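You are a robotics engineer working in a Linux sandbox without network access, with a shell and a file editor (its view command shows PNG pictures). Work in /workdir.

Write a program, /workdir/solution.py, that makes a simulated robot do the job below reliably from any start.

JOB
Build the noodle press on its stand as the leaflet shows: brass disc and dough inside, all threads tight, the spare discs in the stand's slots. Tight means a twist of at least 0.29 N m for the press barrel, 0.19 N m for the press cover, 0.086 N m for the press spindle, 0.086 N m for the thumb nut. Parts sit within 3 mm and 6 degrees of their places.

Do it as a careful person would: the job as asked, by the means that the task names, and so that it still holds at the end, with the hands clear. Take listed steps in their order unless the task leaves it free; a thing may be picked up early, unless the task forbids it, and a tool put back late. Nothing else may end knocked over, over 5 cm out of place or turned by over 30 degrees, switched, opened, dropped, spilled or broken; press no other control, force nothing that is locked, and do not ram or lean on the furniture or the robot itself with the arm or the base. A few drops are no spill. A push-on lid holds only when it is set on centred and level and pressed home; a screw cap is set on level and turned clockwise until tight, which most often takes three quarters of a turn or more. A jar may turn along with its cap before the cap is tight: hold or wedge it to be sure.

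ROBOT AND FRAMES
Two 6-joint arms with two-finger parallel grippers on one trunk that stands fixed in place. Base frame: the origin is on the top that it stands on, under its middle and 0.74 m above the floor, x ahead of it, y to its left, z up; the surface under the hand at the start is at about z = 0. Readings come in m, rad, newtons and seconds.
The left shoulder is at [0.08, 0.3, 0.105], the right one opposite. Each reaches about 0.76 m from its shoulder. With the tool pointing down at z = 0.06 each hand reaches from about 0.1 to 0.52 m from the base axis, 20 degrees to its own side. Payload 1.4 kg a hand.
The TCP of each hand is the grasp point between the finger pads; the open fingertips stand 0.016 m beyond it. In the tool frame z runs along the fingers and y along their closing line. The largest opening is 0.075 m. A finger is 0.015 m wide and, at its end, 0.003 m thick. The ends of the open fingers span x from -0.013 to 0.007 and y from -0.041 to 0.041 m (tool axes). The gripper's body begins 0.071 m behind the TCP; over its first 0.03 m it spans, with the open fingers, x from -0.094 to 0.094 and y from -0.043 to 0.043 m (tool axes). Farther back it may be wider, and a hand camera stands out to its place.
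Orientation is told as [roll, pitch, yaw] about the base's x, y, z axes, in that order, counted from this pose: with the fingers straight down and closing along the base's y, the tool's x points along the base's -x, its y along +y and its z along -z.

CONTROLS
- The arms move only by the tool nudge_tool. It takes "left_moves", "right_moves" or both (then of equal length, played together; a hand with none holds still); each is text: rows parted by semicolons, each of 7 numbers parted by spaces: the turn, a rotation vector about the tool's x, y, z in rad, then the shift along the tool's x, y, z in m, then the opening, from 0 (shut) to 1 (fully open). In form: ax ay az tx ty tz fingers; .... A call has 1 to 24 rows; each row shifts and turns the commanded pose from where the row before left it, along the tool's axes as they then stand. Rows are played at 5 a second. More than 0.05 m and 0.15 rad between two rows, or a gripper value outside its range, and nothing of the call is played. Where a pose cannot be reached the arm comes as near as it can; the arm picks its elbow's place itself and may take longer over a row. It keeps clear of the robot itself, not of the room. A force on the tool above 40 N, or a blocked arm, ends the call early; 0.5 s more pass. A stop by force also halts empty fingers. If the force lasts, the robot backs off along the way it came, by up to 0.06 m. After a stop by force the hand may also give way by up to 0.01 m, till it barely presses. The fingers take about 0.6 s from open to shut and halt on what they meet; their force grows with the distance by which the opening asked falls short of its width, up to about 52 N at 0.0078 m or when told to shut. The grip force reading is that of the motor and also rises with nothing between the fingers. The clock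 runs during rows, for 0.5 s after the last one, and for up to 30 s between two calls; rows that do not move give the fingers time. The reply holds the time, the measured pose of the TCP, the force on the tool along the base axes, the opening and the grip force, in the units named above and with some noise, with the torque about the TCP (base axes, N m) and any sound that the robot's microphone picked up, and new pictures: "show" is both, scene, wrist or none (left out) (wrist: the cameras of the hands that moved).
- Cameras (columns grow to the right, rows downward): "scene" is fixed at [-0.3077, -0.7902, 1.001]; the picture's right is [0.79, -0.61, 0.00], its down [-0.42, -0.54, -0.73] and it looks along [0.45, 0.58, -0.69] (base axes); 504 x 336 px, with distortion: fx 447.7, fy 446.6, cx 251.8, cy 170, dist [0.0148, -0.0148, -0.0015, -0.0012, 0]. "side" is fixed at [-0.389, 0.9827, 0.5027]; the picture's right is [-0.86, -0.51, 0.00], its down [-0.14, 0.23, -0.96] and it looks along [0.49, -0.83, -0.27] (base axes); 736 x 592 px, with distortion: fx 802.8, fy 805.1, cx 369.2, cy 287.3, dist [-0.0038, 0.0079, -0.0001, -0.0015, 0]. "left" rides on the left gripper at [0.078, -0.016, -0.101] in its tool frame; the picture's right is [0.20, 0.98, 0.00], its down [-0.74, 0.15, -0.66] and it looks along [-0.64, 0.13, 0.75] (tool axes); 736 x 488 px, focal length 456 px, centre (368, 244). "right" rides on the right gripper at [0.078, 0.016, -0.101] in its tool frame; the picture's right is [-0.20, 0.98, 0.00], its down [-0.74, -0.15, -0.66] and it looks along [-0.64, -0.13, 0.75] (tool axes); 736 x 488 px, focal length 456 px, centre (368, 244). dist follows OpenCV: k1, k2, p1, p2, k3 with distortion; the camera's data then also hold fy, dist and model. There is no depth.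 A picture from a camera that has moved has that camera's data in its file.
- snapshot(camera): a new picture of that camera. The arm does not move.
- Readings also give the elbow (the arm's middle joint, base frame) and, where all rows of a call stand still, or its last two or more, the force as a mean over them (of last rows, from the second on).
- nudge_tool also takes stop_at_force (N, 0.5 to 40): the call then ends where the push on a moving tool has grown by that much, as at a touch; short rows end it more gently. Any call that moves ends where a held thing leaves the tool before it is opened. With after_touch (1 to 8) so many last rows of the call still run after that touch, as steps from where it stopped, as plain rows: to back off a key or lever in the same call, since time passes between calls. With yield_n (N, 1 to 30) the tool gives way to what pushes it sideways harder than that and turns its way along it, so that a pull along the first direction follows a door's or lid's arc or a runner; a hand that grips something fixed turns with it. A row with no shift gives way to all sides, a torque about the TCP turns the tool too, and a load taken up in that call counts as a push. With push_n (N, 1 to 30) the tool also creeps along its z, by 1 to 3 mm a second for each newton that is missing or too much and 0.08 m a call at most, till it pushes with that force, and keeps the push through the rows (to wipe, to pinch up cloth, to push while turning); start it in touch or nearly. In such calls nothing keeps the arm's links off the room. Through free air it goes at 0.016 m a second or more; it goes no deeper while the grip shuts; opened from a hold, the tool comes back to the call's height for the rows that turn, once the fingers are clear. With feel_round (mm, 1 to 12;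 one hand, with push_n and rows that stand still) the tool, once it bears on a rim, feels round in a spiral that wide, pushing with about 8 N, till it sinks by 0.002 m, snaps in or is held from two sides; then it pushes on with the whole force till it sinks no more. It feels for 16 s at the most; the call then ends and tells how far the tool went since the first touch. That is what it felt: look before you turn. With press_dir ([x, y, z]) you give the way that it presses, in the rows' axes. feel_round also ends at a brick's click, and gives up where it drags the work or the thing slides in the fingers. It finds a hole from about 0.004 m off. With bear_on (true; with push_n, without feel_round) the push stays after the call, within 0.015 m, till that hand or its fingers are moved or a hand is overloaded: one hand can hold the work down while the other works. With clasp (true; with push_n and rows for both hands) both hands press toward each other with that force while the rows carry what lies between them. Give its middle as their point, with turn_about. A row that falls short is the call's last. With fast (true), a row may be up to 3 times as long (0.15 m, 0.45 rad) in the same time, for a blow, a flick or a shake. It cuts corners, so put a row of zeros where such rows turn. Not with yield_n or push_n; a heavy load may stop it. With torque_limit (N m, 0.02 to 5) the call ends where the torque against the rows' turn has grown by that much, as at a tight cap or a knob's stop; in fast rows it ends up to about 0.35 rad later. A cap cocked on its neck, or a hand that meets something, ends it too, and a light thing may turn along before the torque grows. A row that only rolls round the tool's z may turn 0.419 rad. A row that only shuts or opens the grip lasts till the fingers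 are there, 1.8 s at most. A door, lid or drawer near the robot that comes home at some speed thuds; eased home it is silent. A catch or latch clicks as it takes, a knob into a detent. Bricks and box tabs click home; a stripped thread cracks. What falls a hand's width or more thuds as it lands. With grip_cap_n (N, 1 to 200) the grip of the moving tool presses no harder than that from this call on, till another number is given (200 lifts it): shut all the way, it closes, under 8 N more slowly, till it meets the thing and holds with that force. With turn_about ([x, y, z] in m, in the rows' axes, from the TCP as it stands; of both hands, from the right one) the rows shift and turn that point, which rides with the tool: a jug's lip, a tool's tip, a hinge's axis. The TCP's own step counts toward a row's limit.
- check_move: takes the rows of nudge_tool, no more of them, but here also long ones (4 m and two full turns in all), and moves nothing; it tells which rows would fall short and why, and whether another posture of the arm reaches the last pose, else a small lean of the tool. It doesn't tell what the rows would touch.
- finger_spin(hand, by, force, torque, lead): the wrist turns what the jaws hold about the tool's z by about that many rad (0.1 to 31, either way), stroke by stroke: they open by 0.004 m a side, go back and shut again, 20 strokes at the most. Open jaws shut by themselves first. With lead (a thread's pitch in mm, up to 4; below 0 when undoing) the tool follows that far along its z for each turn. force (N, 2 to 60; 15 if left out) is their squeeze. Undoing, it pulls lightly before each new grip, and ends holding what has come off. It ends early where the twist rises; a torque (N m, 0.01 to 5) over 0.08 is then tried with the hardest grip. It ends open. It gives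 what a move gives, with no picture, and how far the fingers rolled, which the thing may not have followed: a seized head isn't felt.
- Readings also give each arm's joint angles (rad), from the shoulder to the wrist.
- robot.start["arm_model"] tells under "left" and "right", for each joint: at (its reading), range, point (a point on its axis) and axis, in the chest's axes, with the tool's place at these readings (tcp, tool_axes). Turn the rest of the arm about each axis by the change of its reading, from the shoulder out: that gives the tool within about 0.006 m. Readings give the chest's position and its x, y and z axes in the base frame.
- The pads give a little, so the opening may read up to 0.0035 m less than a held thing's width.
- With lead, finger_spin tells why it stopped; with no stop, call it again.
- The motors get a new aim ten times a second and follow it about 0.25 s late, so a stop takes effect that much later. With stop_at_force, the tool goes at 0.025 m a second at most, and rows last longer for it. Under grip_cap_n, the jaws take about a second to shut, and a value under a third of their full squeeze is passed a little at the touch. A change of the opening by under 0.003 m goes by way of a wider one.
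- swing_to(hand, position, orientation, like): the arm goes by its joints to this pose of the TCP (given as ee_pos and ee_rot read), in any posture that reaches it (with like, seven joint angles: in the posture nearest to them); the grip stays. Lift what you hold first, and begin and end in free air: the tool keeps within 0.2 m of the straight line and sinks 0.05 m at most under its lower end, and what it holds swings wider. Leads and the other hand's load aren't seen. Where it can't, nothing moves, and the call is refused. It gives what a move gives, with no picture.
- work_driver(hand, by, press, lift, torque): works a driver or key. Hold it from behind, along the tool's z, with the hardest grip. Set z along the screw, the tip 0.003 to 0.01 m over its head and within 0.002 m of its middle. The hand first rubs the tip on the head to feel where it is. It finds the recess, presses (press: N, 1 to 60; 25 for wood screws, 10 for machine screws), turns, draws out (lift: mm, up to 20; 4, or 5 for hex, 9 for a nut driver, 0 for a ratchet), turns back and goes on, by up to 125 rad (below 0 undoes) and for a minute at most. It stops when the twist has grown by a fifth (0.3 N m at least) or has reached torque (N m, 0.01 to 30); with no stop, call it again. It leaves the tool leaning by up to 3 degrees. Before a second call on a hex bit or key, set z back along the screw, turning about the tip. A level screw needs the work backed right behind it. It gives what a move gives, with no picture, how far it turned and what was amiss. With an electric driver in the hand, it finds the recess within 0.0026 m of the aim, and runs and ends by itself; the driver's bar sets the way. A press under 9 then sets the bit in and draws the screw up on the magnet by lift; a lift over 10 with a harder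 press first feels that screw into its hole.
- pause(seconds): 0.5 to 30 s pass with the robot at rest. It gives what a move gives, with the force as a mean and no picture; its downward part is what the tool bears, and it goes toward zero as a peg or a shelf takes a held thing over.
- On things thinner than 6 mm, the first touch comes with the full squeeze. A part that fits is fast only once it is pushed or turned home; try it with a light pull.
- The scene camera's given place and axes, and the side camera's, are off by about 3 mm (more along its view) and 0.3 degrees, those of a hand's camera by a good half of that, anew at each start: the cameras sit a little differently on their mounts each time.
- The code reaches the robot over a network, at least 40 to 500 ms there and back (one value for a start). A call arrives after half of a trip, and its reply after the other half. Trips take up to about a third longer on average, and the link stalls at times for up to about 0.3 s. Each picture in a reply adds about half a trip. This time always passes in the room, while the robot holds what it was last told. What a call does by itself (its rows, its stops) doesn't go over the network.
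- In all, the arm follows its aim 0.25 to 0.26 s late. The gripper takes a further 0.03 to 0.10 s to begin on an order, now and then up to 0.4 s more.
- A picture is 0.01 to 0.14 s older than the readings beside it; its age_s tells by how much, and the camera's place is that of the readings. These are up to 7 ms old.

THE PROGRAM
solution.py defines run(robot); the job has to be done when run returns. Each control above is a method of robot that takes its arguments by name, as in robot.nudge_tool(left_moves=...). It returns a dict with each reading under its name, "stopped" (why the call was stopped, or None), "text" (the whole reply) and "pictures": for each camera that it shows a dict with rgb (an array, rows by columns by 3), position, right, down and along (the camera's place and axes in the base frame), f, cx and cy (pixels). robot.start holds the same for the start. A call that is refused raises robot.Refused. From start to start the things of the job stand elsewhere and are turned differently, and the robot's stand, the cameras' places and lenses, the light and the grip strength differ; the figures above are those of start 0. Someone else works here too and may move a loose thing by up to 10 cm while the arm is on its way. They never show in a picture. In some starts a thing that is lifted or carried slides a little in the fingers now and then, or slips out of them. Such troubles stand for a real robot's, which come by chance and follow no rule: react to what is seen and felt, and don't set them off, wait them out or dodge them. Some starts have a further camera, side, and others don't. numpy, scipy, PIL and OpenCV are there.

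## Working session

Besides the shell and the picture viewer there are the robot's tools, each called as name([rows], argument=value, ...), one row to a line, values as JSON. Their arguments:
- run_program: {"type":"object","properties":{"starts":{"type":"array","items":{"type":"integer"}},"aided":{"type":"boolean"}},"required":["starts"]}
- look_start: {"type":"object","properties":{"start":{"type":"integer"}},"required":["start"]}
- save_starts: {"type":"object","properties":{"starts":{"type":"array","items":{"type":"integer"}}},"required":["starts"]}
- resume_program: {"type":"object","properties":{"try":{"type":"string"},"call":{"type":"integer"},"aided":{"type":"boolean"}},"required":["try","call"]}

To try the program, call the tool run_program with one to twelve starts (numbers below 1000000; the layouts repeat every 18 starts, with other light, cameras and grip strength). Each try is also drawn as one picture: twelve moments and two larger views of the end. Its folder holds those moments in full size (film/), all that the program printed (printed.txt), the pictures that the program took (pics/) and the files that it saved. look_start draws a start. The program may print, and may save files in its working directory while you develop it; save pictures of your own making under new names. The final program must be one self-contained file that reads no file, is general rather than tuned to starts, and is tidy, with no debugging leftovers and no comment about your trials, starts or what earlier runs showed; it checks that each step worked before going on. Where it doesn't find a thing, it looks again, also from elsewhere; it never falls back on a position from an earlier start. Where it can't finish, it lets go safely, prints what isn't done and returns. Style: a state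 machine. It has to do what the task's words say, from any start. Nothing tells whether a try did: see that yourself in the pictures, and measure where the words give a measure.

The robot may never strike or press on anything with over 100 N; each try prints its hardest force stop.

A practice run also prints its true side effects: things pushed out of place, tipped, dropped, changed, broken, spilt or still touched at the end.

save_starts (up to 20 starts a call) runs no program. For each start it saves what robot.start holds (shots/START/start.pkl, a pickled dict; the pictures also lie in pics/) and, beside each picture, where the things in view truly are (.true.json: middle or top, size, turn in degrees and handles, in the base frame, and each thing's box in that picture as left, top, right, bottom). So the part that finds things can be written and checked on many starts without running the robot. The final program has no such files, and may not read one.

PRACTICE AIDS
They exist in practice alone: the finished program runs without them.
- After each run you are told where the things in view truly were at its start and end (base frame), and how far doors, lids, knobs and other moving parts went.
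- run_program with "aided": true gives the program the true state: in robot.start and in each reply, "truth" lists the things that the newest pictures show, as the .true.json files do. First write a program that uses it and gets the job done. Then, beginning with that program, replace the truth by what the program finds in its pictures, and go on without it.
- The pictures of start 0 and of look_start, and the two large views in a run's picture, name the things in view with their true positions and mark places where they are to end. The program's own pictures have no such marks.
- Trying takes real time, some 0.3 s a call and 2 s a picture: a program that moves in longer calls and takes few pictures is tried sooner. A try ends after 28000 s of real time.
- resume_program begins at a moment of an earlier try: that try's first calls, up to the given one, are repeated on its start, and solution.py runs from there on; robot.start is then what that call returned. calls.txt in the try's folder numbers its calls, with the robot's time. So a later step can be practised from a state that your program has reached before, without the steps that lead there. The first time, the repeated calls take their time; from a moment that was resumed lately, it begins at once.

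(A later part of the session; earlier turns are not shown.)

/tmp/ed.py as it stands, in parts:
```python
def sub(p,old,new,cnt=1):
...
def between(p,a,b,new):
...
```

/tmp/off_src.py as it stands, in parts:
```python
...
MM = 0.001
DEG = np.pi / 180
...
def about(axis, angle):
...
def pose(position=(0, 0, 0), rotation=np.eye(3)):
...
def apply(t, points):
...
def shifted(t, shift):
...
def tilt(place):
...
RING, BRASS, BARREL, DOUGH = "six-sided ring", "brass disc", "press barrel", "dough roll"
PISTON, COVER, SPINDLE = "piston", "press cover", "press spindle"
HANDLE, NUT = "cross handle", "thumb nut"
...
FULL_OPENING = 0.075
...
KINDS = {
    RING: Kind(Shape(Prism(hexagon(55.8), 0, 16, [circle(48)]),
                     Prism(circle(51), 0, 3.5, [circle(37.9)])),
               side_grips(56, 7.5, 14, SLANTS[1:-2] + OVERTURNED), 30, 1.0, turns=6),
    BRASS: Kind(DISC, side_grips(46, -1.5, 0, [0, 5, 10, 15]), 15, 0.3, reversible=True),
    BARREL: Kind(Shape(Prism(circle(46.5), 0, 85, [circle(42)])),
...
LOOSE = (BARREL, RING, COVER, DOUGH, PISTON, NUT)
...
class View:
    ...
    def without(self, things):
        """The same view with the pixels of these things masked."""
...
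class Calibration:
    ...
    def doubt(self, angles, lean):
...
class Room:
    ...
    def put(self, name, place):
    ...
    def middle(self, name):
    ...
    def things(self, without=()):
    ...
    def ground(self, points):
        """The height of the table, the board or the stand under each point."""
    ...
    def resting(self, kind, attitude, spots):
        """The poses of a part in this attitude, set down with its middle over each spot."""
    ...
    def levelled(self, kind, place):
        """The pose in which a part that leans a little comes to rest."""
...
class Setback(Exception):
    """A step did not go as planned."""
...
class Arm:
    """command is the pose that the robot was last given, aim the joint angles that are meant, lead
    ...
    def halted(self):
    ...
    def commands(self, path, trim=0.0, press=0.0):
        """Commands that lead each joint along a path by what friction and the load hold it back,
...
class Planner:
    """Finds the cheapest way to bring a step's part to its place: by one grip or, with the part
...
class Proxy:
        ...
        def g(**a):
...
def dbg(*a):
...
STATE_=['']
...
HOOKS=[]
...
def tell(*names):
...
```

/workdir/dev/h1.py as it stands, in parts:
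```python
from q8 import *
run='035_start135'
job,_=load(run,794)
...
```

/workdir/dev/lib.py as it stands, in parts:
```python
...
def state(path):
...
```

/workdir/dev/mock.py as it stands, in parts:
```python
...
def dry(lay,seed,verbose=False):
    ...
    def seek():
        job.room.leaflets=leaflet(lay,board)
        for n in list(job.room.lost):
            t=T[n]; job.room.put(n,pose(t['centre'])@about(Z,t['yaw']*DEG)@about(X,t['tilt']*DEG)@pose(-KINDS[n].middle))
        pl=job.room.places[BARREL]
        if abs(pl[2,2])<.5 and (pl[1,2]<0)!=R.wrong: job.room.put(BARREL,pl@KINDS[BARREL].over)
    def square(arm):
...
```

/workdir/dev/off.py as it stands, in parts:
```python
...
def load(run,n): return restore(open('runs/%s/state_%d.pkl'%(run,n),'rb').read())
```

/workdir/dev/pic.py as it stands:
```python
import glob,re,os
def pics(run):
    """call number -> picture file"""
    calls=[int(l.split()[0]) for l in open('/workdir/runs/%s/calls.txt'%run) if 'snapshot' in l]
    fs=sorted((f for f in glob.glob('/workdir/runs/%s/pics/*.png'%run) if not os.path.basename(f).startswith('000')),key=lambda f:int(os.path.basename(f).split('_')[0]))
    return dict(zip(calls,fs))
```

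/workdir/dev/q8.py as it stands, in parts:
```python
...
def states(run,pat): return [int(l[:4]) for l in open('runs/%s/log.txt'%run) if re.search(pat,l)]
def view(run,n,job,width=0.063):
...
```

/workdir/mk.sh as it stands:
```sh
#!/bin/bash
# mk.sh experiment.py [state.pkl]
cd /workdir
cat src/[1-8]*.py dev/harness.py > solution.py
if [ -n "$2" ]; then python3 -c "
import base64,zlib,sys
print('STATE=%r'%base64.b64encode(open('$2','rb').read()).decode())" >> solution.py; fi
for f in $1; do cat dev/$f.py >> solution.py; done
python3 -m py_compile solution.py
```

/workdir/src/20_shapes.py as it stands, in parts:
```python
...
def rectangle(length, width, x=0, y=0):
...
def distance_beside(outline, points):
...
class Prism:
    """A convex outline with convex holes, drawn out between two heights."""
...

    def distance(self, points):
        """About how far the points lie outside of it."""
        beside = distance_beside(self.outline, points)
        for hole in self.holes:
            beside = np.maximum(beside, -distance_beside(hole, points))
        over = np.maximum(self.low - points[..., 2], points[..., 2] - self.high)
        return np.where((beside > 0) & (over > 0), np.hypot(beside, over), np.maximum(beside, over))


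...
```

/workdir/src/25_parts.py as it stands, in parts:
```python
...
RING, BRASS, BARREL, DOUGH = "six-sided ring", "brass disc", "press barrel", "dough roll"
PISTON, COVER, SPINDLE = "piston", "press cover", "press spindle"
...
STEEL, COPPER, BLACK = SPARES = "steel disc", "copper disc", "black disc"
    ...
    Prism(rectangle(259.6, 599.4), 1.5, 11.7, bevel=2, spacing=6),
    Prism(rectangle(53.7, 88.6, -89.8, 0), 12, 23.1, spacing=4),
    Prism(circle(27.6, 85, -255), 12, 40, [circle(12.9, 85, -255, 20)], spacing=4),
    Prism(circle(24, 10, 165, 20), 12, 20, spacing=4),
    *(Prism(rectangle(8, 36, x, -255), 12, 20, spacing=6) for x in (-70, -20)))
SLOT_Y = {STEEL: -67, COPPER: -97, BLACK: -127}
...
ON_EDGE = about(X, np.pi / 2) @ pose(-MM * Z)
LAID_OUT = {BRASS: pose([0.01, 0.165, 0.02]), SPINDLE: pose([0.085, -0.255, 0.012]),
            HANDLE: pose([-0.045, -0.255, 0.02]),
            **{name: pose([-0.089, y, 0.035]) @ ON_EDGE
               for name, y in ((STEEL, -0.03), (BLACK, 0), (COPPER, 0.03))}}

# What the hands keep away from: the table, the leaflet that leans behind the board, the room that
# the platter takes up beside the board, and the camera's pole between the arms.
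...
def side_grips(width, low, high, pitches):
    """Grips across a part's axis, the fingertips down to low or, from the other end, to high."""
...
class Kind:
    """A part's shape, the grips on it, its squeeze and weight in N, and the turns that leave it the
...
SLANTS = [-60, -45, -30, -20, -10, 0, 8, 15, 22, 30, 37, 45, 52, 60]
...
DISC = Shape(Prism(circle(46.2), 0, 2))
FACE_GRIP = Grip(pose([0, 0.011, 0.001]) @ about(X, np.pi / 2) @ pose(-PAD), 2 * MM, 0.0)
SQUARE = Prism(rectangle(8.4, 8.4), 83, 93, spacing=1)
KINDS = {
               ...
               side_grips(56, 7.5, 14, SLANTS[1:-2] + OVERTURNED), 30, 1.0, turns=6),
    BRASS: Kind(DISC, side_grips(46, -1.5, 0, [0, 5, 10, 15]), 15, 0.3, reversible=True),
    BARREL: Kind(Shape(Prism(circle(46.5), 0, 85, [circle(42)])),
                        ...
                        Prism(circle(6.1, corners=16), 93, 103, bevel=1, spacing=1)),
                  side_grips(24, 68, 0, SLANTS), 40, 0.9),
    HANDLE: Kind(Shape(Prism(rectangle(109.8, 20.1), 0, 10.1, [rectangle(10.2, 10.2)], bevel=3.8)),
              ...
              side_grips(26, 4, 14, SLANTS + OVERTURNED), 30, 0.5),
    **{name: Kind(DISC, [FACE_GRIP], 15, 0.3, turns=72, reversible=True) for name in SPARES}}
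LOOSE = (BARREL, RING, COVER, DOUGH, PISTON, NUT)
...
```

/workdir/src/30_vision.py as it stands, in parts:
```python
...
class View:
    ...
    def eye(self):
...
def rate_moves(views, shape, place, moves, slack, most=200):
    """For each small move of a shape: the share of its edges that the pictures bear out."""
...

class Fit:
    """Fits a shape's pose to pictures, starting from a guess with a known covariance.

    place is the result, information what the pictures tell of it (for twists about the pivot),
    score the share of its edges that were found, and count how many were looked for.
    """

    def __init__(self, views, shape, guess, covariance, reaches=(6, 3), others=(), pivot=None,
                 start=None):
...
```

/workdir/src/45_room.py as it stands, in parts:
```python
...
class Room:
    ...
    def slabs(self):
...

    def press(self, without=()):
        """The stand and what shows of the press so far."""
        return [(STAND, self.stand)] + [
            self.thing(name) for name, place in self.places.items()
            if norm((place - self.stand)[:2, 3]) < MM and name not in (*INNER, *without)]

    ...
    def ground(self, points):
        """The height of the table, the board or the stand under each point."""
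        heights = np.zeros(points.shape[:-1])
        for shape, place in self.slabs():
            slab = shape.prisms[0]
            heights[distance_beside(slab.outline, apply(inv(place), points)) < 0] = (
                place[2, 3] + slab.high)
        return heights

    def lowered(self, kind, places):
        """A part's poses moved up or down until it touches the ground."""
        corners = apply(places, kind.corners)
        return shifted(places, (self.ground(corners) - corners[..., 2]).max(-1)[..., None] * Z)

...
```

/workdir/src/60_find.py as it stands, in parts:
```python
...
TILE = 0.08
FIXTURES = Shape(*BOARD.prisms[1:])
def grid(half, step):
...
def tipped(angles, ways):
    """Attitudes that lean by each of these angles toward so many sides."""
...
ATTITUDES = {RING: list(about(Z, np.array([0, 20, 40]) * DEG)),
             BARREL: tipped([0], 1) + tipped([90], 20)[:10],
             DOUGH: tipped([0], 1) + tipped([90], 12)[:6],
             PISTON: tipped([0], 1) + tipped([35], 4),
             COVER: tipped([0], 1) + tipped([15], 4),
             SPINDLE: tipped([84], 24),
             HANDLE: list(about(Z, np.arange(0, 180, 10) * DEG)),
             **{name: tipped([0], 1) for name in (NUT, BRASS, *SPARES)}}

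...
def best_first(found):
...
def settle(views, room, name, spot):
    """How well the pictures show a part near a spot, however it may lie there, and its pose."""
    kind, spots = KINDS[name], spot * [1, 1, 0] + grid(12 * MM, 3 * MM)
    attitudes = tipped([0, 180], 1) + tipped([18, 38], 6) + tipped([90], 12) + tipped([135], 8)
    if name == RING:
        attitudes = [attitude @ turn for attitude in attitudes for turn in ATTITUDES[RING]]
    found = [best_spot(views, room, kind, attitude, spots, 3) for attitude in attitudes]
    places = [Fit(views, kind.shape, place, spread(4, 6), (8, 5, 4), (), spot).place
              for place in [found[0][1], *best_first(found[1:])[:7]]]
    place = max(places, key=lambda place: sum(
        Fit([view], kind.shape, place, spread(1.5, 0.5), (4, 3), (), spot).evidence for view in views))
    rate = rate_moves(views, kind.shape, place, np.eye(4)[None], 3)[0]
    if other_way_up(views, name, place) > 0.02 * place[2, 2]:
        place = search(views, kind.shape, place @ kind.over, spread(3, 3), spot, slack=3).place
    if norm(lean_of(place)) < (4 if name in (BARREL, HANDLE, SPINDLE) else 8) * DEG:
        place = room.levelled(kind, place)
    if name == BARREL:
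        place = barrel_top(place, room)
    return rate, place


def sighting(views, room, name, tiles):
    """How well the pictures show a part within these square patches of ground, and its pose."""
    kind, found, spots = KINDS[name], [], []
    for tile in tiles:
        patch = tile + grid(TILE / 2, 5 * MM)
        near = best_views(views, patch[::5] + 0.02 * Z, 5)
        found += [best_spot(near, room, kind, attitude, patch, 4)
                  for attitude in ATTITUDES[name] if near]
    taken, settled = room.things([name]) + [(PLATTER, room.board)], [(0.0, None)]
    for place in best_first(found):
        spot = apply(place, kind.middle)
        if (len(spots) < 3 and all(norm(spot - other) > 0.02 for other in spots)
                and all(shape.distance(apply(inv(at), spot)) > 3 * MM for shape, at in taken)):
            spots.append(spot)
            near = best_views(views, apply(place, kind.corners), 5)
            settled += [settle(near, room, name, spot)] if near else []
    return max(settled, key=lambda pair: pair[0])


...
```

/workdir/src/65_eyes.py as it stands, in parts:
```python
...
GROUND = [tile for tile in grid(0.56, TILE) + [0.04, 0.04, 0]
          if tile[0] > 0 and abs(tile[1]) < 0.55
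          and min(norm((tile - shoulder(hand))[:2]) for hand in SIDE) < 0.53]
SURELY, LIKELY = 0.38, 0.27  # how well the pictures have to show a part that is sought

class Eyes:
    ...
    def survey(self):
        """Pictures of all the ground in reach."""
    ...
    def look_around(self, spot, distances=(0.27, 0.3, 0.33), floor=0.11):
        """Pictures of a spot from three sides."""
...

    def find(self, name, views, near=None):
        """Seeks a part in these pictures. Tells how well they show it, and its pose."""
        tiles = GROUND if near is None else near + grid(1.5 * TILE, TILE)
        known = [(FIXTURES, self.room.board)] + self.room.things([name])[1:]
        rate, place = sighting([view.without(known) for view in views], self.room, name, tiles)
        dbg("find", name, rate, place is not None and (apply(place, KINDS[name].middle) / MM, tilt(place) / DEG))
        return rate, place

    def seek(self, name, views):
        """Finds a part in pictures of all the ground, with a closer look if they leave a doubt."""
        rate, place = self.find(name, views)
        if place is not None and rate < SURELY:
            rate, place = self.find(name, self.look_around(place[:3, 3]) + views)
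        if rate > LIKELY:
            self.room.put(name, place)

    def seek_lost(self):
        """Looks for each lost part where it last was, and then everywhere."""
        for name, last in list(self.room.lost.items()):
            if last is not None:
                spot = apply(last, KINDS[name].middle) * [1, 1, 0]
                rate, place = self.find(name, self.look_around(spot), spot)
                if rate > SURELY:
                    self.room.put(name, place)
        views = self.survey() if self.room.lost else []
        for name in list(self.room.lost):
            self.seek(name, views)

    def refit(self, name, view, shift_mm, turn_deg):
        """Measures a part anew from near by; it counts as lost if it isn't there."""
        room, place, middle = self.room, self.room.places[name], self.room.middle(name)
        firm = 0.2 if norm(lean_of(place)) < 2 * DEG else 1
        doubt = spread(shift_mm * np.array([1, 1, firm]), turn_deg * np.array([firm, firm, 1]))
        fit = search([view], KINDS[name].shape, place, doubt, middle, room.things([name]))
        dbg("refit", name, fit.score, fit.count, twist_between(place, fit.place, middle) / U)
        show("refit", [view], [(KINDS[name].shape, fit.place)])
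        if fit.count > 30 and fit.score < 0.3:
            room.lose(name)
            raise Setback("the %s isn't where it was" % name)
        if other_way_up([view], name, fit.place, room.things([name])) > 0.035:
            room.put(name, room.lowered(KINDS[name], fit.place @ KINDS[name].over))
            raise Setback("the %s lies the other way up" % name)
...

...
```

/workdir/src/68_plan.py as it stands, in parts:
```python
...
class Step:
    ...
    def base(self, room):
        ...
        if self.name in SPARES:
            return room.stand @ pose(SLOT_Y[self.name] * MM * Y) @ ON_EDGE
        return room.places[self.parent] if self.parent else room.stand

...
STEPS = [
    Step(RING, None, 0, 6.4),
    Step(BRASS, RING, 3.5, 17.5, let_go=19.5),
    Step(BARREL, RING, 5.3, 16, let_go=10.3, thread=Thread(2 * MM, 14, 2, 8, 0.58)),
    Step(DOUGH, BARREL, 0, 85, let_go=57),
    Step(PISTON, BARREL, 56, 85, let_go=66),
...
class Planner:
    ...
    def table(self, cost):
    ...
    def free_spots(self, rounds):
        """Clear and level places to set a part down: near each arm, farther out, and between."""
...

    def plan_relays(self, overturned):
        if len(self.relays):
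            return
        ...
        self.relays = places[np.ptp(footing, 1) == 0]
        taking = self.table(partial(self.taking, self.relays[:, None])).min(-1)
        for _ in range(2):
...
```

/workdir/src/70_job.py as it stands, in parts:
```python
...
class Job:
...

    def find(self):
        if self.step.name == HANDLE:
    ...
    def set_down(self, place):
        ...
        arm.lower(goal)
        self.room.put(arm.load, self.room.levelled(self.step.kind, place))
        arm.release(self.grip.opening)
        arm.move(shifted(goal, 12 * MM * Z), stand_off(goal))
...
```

```bash
cd /workdir/dev; export OMP_NUM_THREADS=1 OPENBLAS_NUM_THREADS=1; python3 - <<'E'
from ed import *
P='../src/25_parts.py'
sub(P,"""    Prism(rectangle(53.7, 88.6, -89.8, 0), 12, 23.1, spacing=4),
""","""    Prism(rectangle(53.7, 88.6, -89.8, 0), 12, 23.1,
          [rectangle(41, 7.2, -89.8, y) for y in (-30, 0, 30)], spacing=4),
""")
sub(P,"""               for name, y in ((STEEL, -0.03), (BLACK, 0), (COPPER, 0.03))}}
""","""               for name, y in ((STEEL, -0.03), (BLACK, 0), (COPPER, 0.03))}}
PEDESTALS = [LAID_OUT[BRASS], shifted(LAID_OUT[SPINDLE], 0.028 * Z)]  # a disc overhangs these
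""")
sub(P,"""SQUARE = Prism(""","""RIM_GRIPS = side_grips(46, -1.5, 0, [0, 5, 10, 15])
SPARE_GRIPS = [FACE_GRIP] + [grip._replace(cost=grip.cost + 4)
                             for grip in RIM_GRIPS + side_grips(46, -6, 0, [45, 52, 60])]
SQUARE = Prism(""")
sub(P,"Kind(DISC, side_grips(46, -1.5, 0, [0, 5, 10, 15]), 15","Kind(DISC, RIM_GRIPS, 15")
sub(P,"Kind(DISC, [FACE_GRIP], 15","Kind(DISC, SPARE_GRIPS, 15")
sub(P,"side_grips(24, 68, 0, SLANTS)","side_grips(24, 68, 0, SLANTS + [68, -68, 84, -84])")
P='../src/45_room.py'
between(P,'        """The height of the table, the board','    def lowered','''        """The height of the table, the board or the stand under each point."""
        heights = np.zeros(points.shape[:-1])
        for shape, place in self.slabs():
            local = apply(inv(place), points)
            for prism in shape.prisms:
                heights[prism.beside(local) < 0] = place[2, 3] + prism.high
        return heights

''')
P='../src/20_shapes.py'
sub(P,'''    def distance(self, points):
        """About how far the points lie outside of it."""
        beside = distance_beside(self.outline, points)
        for hole in self.holes:
            beside = np.maximum(beside, -distance_beside(hole, points))
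''','''    def beside(self, points):
        beside = distance_beside(self.outline, points)
        for hole in self.holes:
            beside = np.maximum(beside, -distance_beside(hole, points))
        return beside

    def distance(self, points):
        """About how far the points lie outside of it."""
        beside = self.beside(points)
''')
E
cat ed.py; grep -n "def ground" -A14 ../src/45_room.py
```

```text
def sub(p,old,new,cnt=1):
    s=open(p).read(); assert old in s,(p,old); open(p,'w').write(s.replace(old,new,cnt))
def between(p,a,b,new):
    s=open(p).read(); i=s.index(a); j=s.index(b,i) if b else len(s); open(p,'w').write(s[:i]+new+s[j:])
46:    def ground(self, points):
47-        """The height of the table, the board or the stand under each point."""
48-        heights = np.zeros(points.shape[:-1])
49-        for shape, place in self.slabs():
50-            local = apply(inv(place), points)
51-            for prism in shape.prisms:
52-                heights[prism.beside(local) < 0] = place[2, 3] + prism.high
53-        return heights
54-
55-    def lowered(self, kind, places):
56-        """A part's poses moved up or down until it touches the ground."""
57-        corners = apply(places, kind.corners)
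58-        return shifted(places, (self.ground(corners) - corners[..., 2]).max(-1)[..., None] * Z)
59-
60-    def resting(self, kind, attitude, spots):
```

```bash
cd /workdir/dev; export OMP_NUM_THREADS=1 OPENBLAS_NUM_THREADS=1; python3 - <<'E'
from ed import *
P='../src/68_plan.py'
between(P,'    def plan_relays(','        taking = self.table(partial(self.taking, self.relays','''    def rests(self, overturned):
        """The poses in which the part can be set down."""
        room, name, kind = self.room, self.step.name, self.kind
        if kind.shape is DISC:
            return room.board @ np.array([LAID_OUT[name]] + (PEDESTALS if name in SPARES else []))
        lying = 90 + np.arctan2(1.25 * MM, kind.middle[2]) / DEG
        attitudes = tipped([0], 1) + (tipped([lying], 8) if overturned else [])
        if len(kind.symmetries) < 24:
            attitudes += list(about(Z, np.arange(20, 180, 20) * DEG))
        if name == SPINDLE:
            attitudes = ATTITUDES[SPINDLE][::3]
        spots = self.free_spots(1 if overturned else 6)
        places = np.vstack([room.resting(kind, attitude, spots) for attitude in attitudes])
        return places[np.ptp(room.ground(apply(places, 1.2 * kind.corners)), 1) == 0]

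    def plan_relays(self, overturned):
        if len(self.relays):
            return
        self.relays = self.rests(overturned)
''')
P='../src/70_job.py'
sub(P,'''        self.room.put(arm.load, self.room.levelled(self.step.kind, place))
''','''        if arm.load in LOOSE:
            place = self.room.levelled(self.step.kind, place)
        self.room.put(arm.load, place)
''')
P='../src/60_find.py'
sub(P,'''             **{name: tipped([0], 1) for name in (NUT, BRASS, *SPARES)}}''','''             NUT: tipped([0], 1),
             **{name: tipped([0], 1) + tipped([30], 6) + tipped([90], 12)[:6]
                for name in (BRASS, *SPARES)}}''')
sub(P,'''    if name == RING:
        attitudes = [attitude @ turn for attitude in attitudes for turn in ATTITUDES[RING]]
''','''    if name in (RING, HANDLE):
        attitudes = [attitude @ turn for attitude in attitudes for turn in ATTITUDES[name]]
    if name == SPINDLE:
        attitudes += tipped([72, 84, 96], 36)
''')
sub(P,'''                and all(shape.distance(apply(inv(at), spot)) > 3 * MM for shape, at in taken)):''','''                and all(shape.distance(apply(inv(at), spot)) > clear for shape, at in taken)):''')
sub(P,'''    for place in best_first(found):
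        spot =''','''    clear = min(3 * MM, kind.middle[2] / 2)
    for place in best_first(found):
        spot =''')
P='../src/65_eyes.py'
between(P,'    def find(self','    def refit(','''    def find(self, name, views, near=None):
        """Seeks a part in these pictures, on the bare ground or, near a spot, on anything. Tells how
        well they show it, and its pose."""
        tiles, known = GROUND, [(FIXTURES, self.room.board)] + self.room.things([name])[1:]
        if near is not None:
            tiles, known = near + grid(1.5 * TILE, TILE), known[2:]
        rate, place = sighting([view.without(known) for view in views], self.room, name, tiles)
        dbg("find", name, rate, place is not None and (apply(place, KINDS[name].middle) / MM, tilt(place) / DEG))
        tell(name)
        return rate, place

    def seek(self, name, views, near=None):
        """The same, with a closer look if the pictures leave a doubt."""
        rate, place = self.find(name, views, near)
        if place is not None and (0 if near is None else PERHAPS) < rate < SURELY:
            spot = apply(place, KINDS[name].middle)
            rate, place = self.find(name, self.look_around(spot) + views, near)
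        return rate, place

    def seek_lost(self):
        """Looks for each lost part where it last was, and then everywhere."""
        found = {name: (0, None) for name in self.room.lost}
        for name, last in list(self.room.lost.items()):
            if last is not None:
                spot = apply(last, KINDS[name].middle) * [1, 1, 0]
                found[name] = rate, place = self.seek(name, self.look_around(spot), spot)
                if rate > SURELY:
                    self.room.put(name, place)
        views = self.survey() if self.room.lost else []
        for name in list(self.room.lost):
            rate, place = max(found[name], self.seek(name, views), key=lambda pair: pair[0])
            if rate > LIKELY:
                self.room.put(name, place)

''')
sub(P,'SURELY, LIKELY = 0.38, 0.27  # how well the pictures have to show a part that is sought','SURELY, LIKELY, PERHAPS = 0.38, 0.27, 0.2  # how well the pictures show a part that is sought')
E
cat > y8.py <<'E'
# forced drops: each listed part is dropped once at a random row
RNG=np.random.default_rng(); DROP={}; _send2=Arm.send
def drop_send(s,commands,**k):
    n=s.load
    if n in DROP and DROP[n]>0 and STATE_[0] in('pick','carry','regrip','aim'):
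        if DROP[n]>len(commands): DROP[n]-=len(commands); return _send2(s,commands,**k)
        i,DROP[n]=DROP[n],0; c=[0]; old=globals()['row']; w=s.width
        def row2(a,b,o):
            c[0]+=1; return old(a,b,w+0.02 if c[0]>=i else o)
        globals()['row']=row2; s.load=None
        try: _send2(s,list(commands[:i+2]),**k)
        finally: globals()['row']=old
        s.halted(); s.opening=min(w+0.02,FULL_OPENING); _send2(s,[s.aim]*2); s.opening=0; _send2(s,[s.aim]*2); s.load=n; s.gripped=1; dbg('DROPPED',n)
        raise Setback('dropped')
    return _send2(s,commands,**k)
Arm.send=drop_send
_choose=Job.choose_step
def drop_hook(job,state):
    if state.__name__=='wake':
        for n in DROPS: DROP[n]=int(RNG.integers(5,26))
        STEPS[:]=[s for s in STEPS if s.name not in SKIP]
    if job.step and (job.setbacks>3 or job.states>44) and state.__name__ not in('recover','choose_step','finish'):
        dbg('GAVE UP',job.step.name); print('GAVE UP',job.step.name)
        if job.step.name in(RING,BARREL,COVER,SPINDLE) or job.arm.load: raise RuntimeError('BUDGET')
        STEPS.remove(job.step); job.room.lost.pop(job.step.name,None); job.setbacks=0; job.states=0; job.skip=True; raise Skip()
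class Skip(Exception): pass
_run=Job.run
def run2(job,state):
    while True:
        try: return _run(job,state)
        except Skip: state=job.choose_step
Job.run=run2
HOOKS.append(drop_hook)
E
cat > y8a.py <<'E'
DROPS=(RING,BRASS,*SPARES); SKIP=(BARREL,DOUGH,PISTON,COVER,SPINDLE,HANDLE,NUT)
E
cat > y8b.py <<'E'
DROPS=(BARREL,DOUGH,PISTON,COVER,SPINDLE,HANDLE,NUT); SKIP=SPARES
E
python3 - <<'E'
from ed import *
sub('mock.py',"        pl=job.room.places[BARREL]\n","""        for n in os.environ.get('DROP','').split(','):
            if n:
                k=KINDS[n]
                while True:
                    pl=job.room.resting(k,about(Z,rng.uniform(0,6.3))@ATTITUDES[n][0],board[:3,3]+[rng.uniform(-.2,0),rng.uniform(-.25,.15),0])
                    c=apply(pl,k.corners)
                    if np.ptp(job.room.ground(c))==0 and c[:,2].min()<.015 and all(sh.distance(apply(inv(p),c)).min()>.01 for sh,p in job.room.things([n])[1:]): break
                job.room.put(n,pl); out.append('%s@%.2f,%.2f'%(n[:3],*pl[:2,3]))
        pl=job.room.places[BARREL]
""")
E
export DROP="brass disc,steel disc,copper disc,black disc,press spindle,cross handle"; (python3 mock.py "[0,10]" 3 > /tmp/m1.txt 2>&1 &) ; python3 mock.py "[1,13]" 3 2>&1 | cut -c1-700; sleep 20; cut -c1-700 /tmp/m1.txt
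```

```text
1 9 |rin bra@0.30,-0.14 ste@0.27,0.19 cop@0.29,0.14 bla@0.14,0.01 pre@0.19,0.06 cro@0.24,-0.17 l14/2 |dis r14/4 |bar l22/0 Sl29,130/2 w33~ |rol l29/0 |pis r37/1 |cov l22/1 w23~ w23~ Sl37,130/2 |spi l14/10 r0/1 W1 Sr68,119/2 |han sq3 l37/2 |nut l37/1 Sl52,110/3 |dis l15/106 l4/103 l4/103 l4/103 l4/103 l4/103 l4/103 l4/103 l4/103 l4/103 l4/103 l4/103 l4/103 l4/103 l4/103 l4/103 l4/103 l4/103 l4/103 l4/103 l4/103 l4/103 l4/103 1576s cpu87
13 12 |rin bra@0.33,0.02 ste@0.24,0.02 cop@0.16,0.01 bla@0.28,-0.27 pre@0.17,-0.32 cro@0.23,-0.32 l22/1 |dis r15/4 |bar r15/0 Sr22,130/2 |rol r22/0 |pis r29/1 |cov r22/1 Sr29,130/2 w22~ |spi r15/2 Sl68,119/2 w42~ |han sq3 l51/3 w21~ w29~ |nut r37/2 Sr51,110/3 |dis r15/15 r44/5 |dis r15/15 r44/5 |dis r15/15 r51/5 1240s cpu50
0 12 |rin bra@0.27,-0.31 ste@0.29,0.02 cop@0.09,-0.13 bla@0.09,-0.31 pre@0.12,-0.06 cro@0.24,-0.23 l15/1 w42~ |dis r15/4 |bar l22/0 Sr15,140/2 |rol r22/0 w22~ |pis l29/1 |cov l40/5 Sr29,140/2 |spi l14/6 Sl59,110/3 w19~ |han sq3 r37/3 |nut r8/5 r37/1 Sr59,110/3 |dis r15/15 w27~ w24~ r45/5 |dis r15/15 r45/5 |dis !!no hand can take the black disc bra@0.24,-0.04 ste@0.27,-0.30 cop@0.10,-0.14 bla@0.13,-0.09 pre@0.20,-0.04 cro@0.12,-0.29 r15/15 w24~ w23~ r45/5 1265s cpu62
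10 12 |rin bra@0.16,-0.17 ste@0.18,-0.31 cop@0.27,-0.07 bla@0.25,-0.25 pre@0.24,-0.34 cro@0.30,-0.35 r0/2 |dis r15/4 |bar r15/0 Sr22,140/2 |rol r22/0 |pis r30/1 |cov r22/1 Sr29,140/2 |spi r0/2 W1 Sr68,119/3 |han sq3 r29/3 |nut r37/1 Sr51,110/3 |dis !!no hand can take the steel disc bra@0.32,-0.36 ste@0.16,-0.17 cop@0.26,-0.06 bla@0.18,-0.02 pre@0.20,-0.06 cro@0.28,-0.24 r9/15 r45/5 |dis r15/15 r45/5 |dis r9/15 w25~ w55~ r45/5 1204s cpu47
```

```bash
cd /workdir/dev; export OMP_NUM_THREADS=1 OPENBLAS_NUM_THREADS=1; cat > h2.py <<'E'
from q8 import *
PI=[-52,-45,-37,-30,30,37,45,52,60,68,75,82]
for run in ('035_start132','035_start131','035_start128'):
    job,_=load(run,states(run,'== pick steel')[0]); K=job.step.kind
    K.grips=[FACE_GRIP]+side_grips(46,-6,0,PI); K.tools=np.array([K.symmetries@g.tool for g in K.grips])
    P=Planner(job.room,job.arms,job.step); print(run,job.room.board[:2,3]); print('give',P.onward)
    R=P.rests(0); t=P.table(partial(P.taking,R[:,None])).min(-1)
    for i,n in enumerate(('rack','ped','post')): print(n,t[...,i])
E
python3 h2.py
```

```text
035_start132 [0.34 0.05]
give [[0.75  inf  inf  inf  inf  inf  inf  inf  inf  inf  inf  inf  inf]
 [1.02 0.89 0.67 0.67 0.76  inf  inf  inf  inf  inf  inf  inf  inf]]
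rack [[0.35 1.17 1.53 2.05  inf  inf  inf  inf  inf  inf  inf 3.15 1.63]
 [0.37 0.65 0.67 0.92  inf  inf  inf  inf  inf  inf  inf 3.51 1.49]]
ped [[ inf  inf  inf 2.43 1.52 0.98 0.96 0.95 4.63  inf  inf  inf  inf]
 [ inf  inf  inf  inf  inf 3.62 1.44 1.3   inf  inf  inf  inf  inf]]
post [[ inf  inf  inf  inf  inf  inf  inf 0.09 0.12  inf  inf  inf  inf]
 [ inf 1.46 0.43 0.39 0.39 0.03 0.03 0.04 0.13 0.85  inf  inf  inf]]
035_start131 [0.34 0.  ]
give [[2.46  inf  inf  inf  inf  inf  inf  inf  inf  inf  inf  inf  inf]
 [3.15 3.62 1.26 0.85 0.8   inf  inf 3.95 5.56 5.44  inf  inf  inf]]
rack [[0.38 0.71 0.78 1.09  inf  inf  inf  inf  inf  inf  inf  inf 2.1 ]
 [0.34 0.67 0.69 0.95  inf  inf  inf  inf  inf  inf  inf 2.15 1.02]]
ped [[ inf  inf  inf 2.42 1.5  0.98 0.95 0.95 4.    inf  inf  inf  inf]
 [ inf  inf  inf 2.84 2.41 1.07 1.05 1.04  inf  inf  inf  inf  inf]]
post [[ inf  inf  inf  inf  inf  inf  inf  inf 1.28  inf  inf  inf  inf]
 [ inf 1.47 0.43 0.39 0.4  0.03 0.04 0.04 0.17 0.88  inf  inf  inf]]
035_start128 [ 0.34 -0.05]
give [[ inf  inf  inf  inf  inf  inf  inf  inf  inf  inf  inf  inf  inf]
 [1.77 2.1  1.4  0.82 0.88  inf 3.32 1.13 1.12 1.19 2.21 3.18  inf]]
rack [[0.42 0.8  0.82 1.12  inf  inf  inf  inf  inf  inf  inf  inf  inf]
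 [0.34 0.72 0.75 1.02  inf  inf  inf  inf 3.13 3.7  2.01 1.09 0.74]]
ped [[ inf  inf  inf 2.47 1.53 1.03 1.01 1.   3.98  inf  inf  inf  inf]
 [ inf  inf  inf 2.59 1.68 1.03 1.04 1.05  inf  inf  inf  inf  inf]]
post [[ inf  inf  inf  inf  inf  inf  inf  inf  inf  inf  inf  inf  inf]
 [ inf 1.45 0.4  0.37 0.36 0.04 0.04 0.04 0.13 0.95  inf  inf  inf]]
```

```bash
cd /workdir/dev; export OMP_NUM_THREADS=1 OPENBLAS_NUM_THREADS=1; python3 - <<'E'
from ed import *
sub('../src/25_parts.py','[45, 52, 60])]','[-45, -37, 45, 52])]')
E
cat > h3.py <<'E'
from q8 import *
run='035_start135'
job,_=load(run,794)
V=[view(run,n,job,0) for n in states(run,' cal ') if 710<n<=785]
t=time.time(); r,p=job.eyes.find(HANDLE,V); print(r,p,time.time()-t)
t=time.time(); r,p=job.eyes.find(STEEL,V,np.array([.25,-.1,0])); print(r,p,time.time()-t)
E
python3 h3.py 2>&1 | tail -12; cd ..; ./mk.sh "y8a y8"
```

```text
Traceback (most recent call last):
  File "/workdir/dev/h3.py", line 5, in <module>
    t=time.time(); r,p=job.eyes.find(HANDLE,V); print(r,p,time.time()-t)
                       ~~~~~~~~~~~~~^^^^^^^^^^
  File "/tmp/off_src.py", line 1541, in find
    tell(name)
    ~~~~^^^^^^
  File "/tmp/off_src.py", line 2359, in tell
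    t=P_.truth.get(n)
      ^^^^^^^^
AttributeError: 'NoneType' object has no attribute 'truth'
```

```bash
cd /workdir/dev; export OMP_NUM_THREADS=1 OPENBLAS_NUM_THREADS=1; echo "def tell(*a): pass" >> off.py; python3 h3.py 2>&1 | tail -12
```

```text
0.3647851995846852 [[ 0.23 -0.97  0.    0.11]
 [ 0.97  0.23 -0.   -0.05]
 [-0.    0.    1.    0.  ]
 [ 0.    0.    0.    1.  ]] 32.62158417701721
0.4356319698749396 [[ 0.   -0.03  1.    0.16]
 [-0.01  1.    0.03 -0.26]
 [-1.   -0.01 -0.    0.03]
 [ 0.    0.    0.    1.  ]] 4.1834022998809814
```

```bash
cd /workdir/dev; export OMP_NUM_THREADS=1 OPENBLAS_NUM_THREADS=1; python3 - <<'E'
from ed import *
P='../src/60_find.py'
sub(P,'''             **{name: tipped([0], 1) + tipped([30], 6) + tipped([90], 12)[:6]
                for name in (BRASS, *SPARES)}}''','''             **{name: tipped([0], 1) + tipped([30], 6) for name in (BRASS, *SPARES)}}


def all_attitudes(name):
    """The ways in which a part may lie, the upright one first. ATTITUDES has the common ones."""
    attitudes = tipped([0, 180], 1) + tipped([18, 38], 6)
    if KINDS[name].shape is DISC:
        return attitudes + tipped([55], 8)
    attitudes += tipped([72, 84, 96], 36) if name == SPINDLE else tipped([90], 12) + tipped([135], 8)
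    turns = ATTITUDES[name] if name in (RING, HANDLE) else [np.eye(4)]
    return [attitude @ turn for attitude in attitudes for turn in turns]''')
between(P,'    attitudes = tipped([0, 180], 1) + tipped([18, 38], 6) + tipped([90], 12)','    found = [best_spot','''    attitudes = [pose([0, 0, 0], slot[:3, :3]) for slot in room.slots(name)
                 if norm(slot[:3, 3] - spot) < 2 * MM] or all_attitudes(name)
''')
sub(P,'''    kind, found, spots = KINDS[name], [], []
''','''    kind, spots = KINDS[name], []
    found = [(rate_place(views, kind.shape, slot, 4), slot) for slot in room.slots(name)]
''')
sub(P,"rate = rate_moves(views, kind.shape, place, np.eye(4)[None], 3)[0]","rate = rate_place(views, kind.shape, place, 3)")
sub('../src/30_vision.py','''class Fit:''','''def rate_place(views, shape, place, slack):
    return rate_moves(views, shape, place, np.eye(4)[None], slack)[0]


class Fit:''')
sub('../src/45_room.py','''    def press(self''','''    def slots(self, name):
        """The poses in which a part can stand on edge."""
        return [place for spare in SPARES if name in SPARES
                for place in (self.board @ LAID_OUT[spare], self.stand @ SLOTS[spare])]

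    def press(self''')
P='../src/25_parts.py'
sub(P,'''LAID_OUT = {''','''SLOTS = {name: pose([0, y * MM, 0.023]) @ ON_EDGE for name, y in SLOT_Y.items()}
LAID_OUT = {''')
sub('../src/68_plan.py',"return room.stand @ pose(SLOT_Y[self.name] * MM * Y) @ ON_EDGE","return shifted(room.stand @ SLOTS[self.name], -self.seat * Z)")
E
python3 h3.py 2>&1 | tail -12; cd ..; ./mk.sh "y8a y8"
```

```text
0.3647851995846852 [[ 0.23 -0.97  0.    0.11]
 [ 0.97  0.23 -0.   -0.05]
 [-0.    0.    1.    0.  ]
 [ 0.    0.    0.    1.  ]] 32.27404451370239
0.4330535714285715 [[ 1.    0.04  0.    0.2 ]
 [-0.   -0.    1.   -0.13]
 [ 0.04 -1.    0.    0.03]
 [ 0.    0.    0.    1.  ]] 2.70340895652771
```

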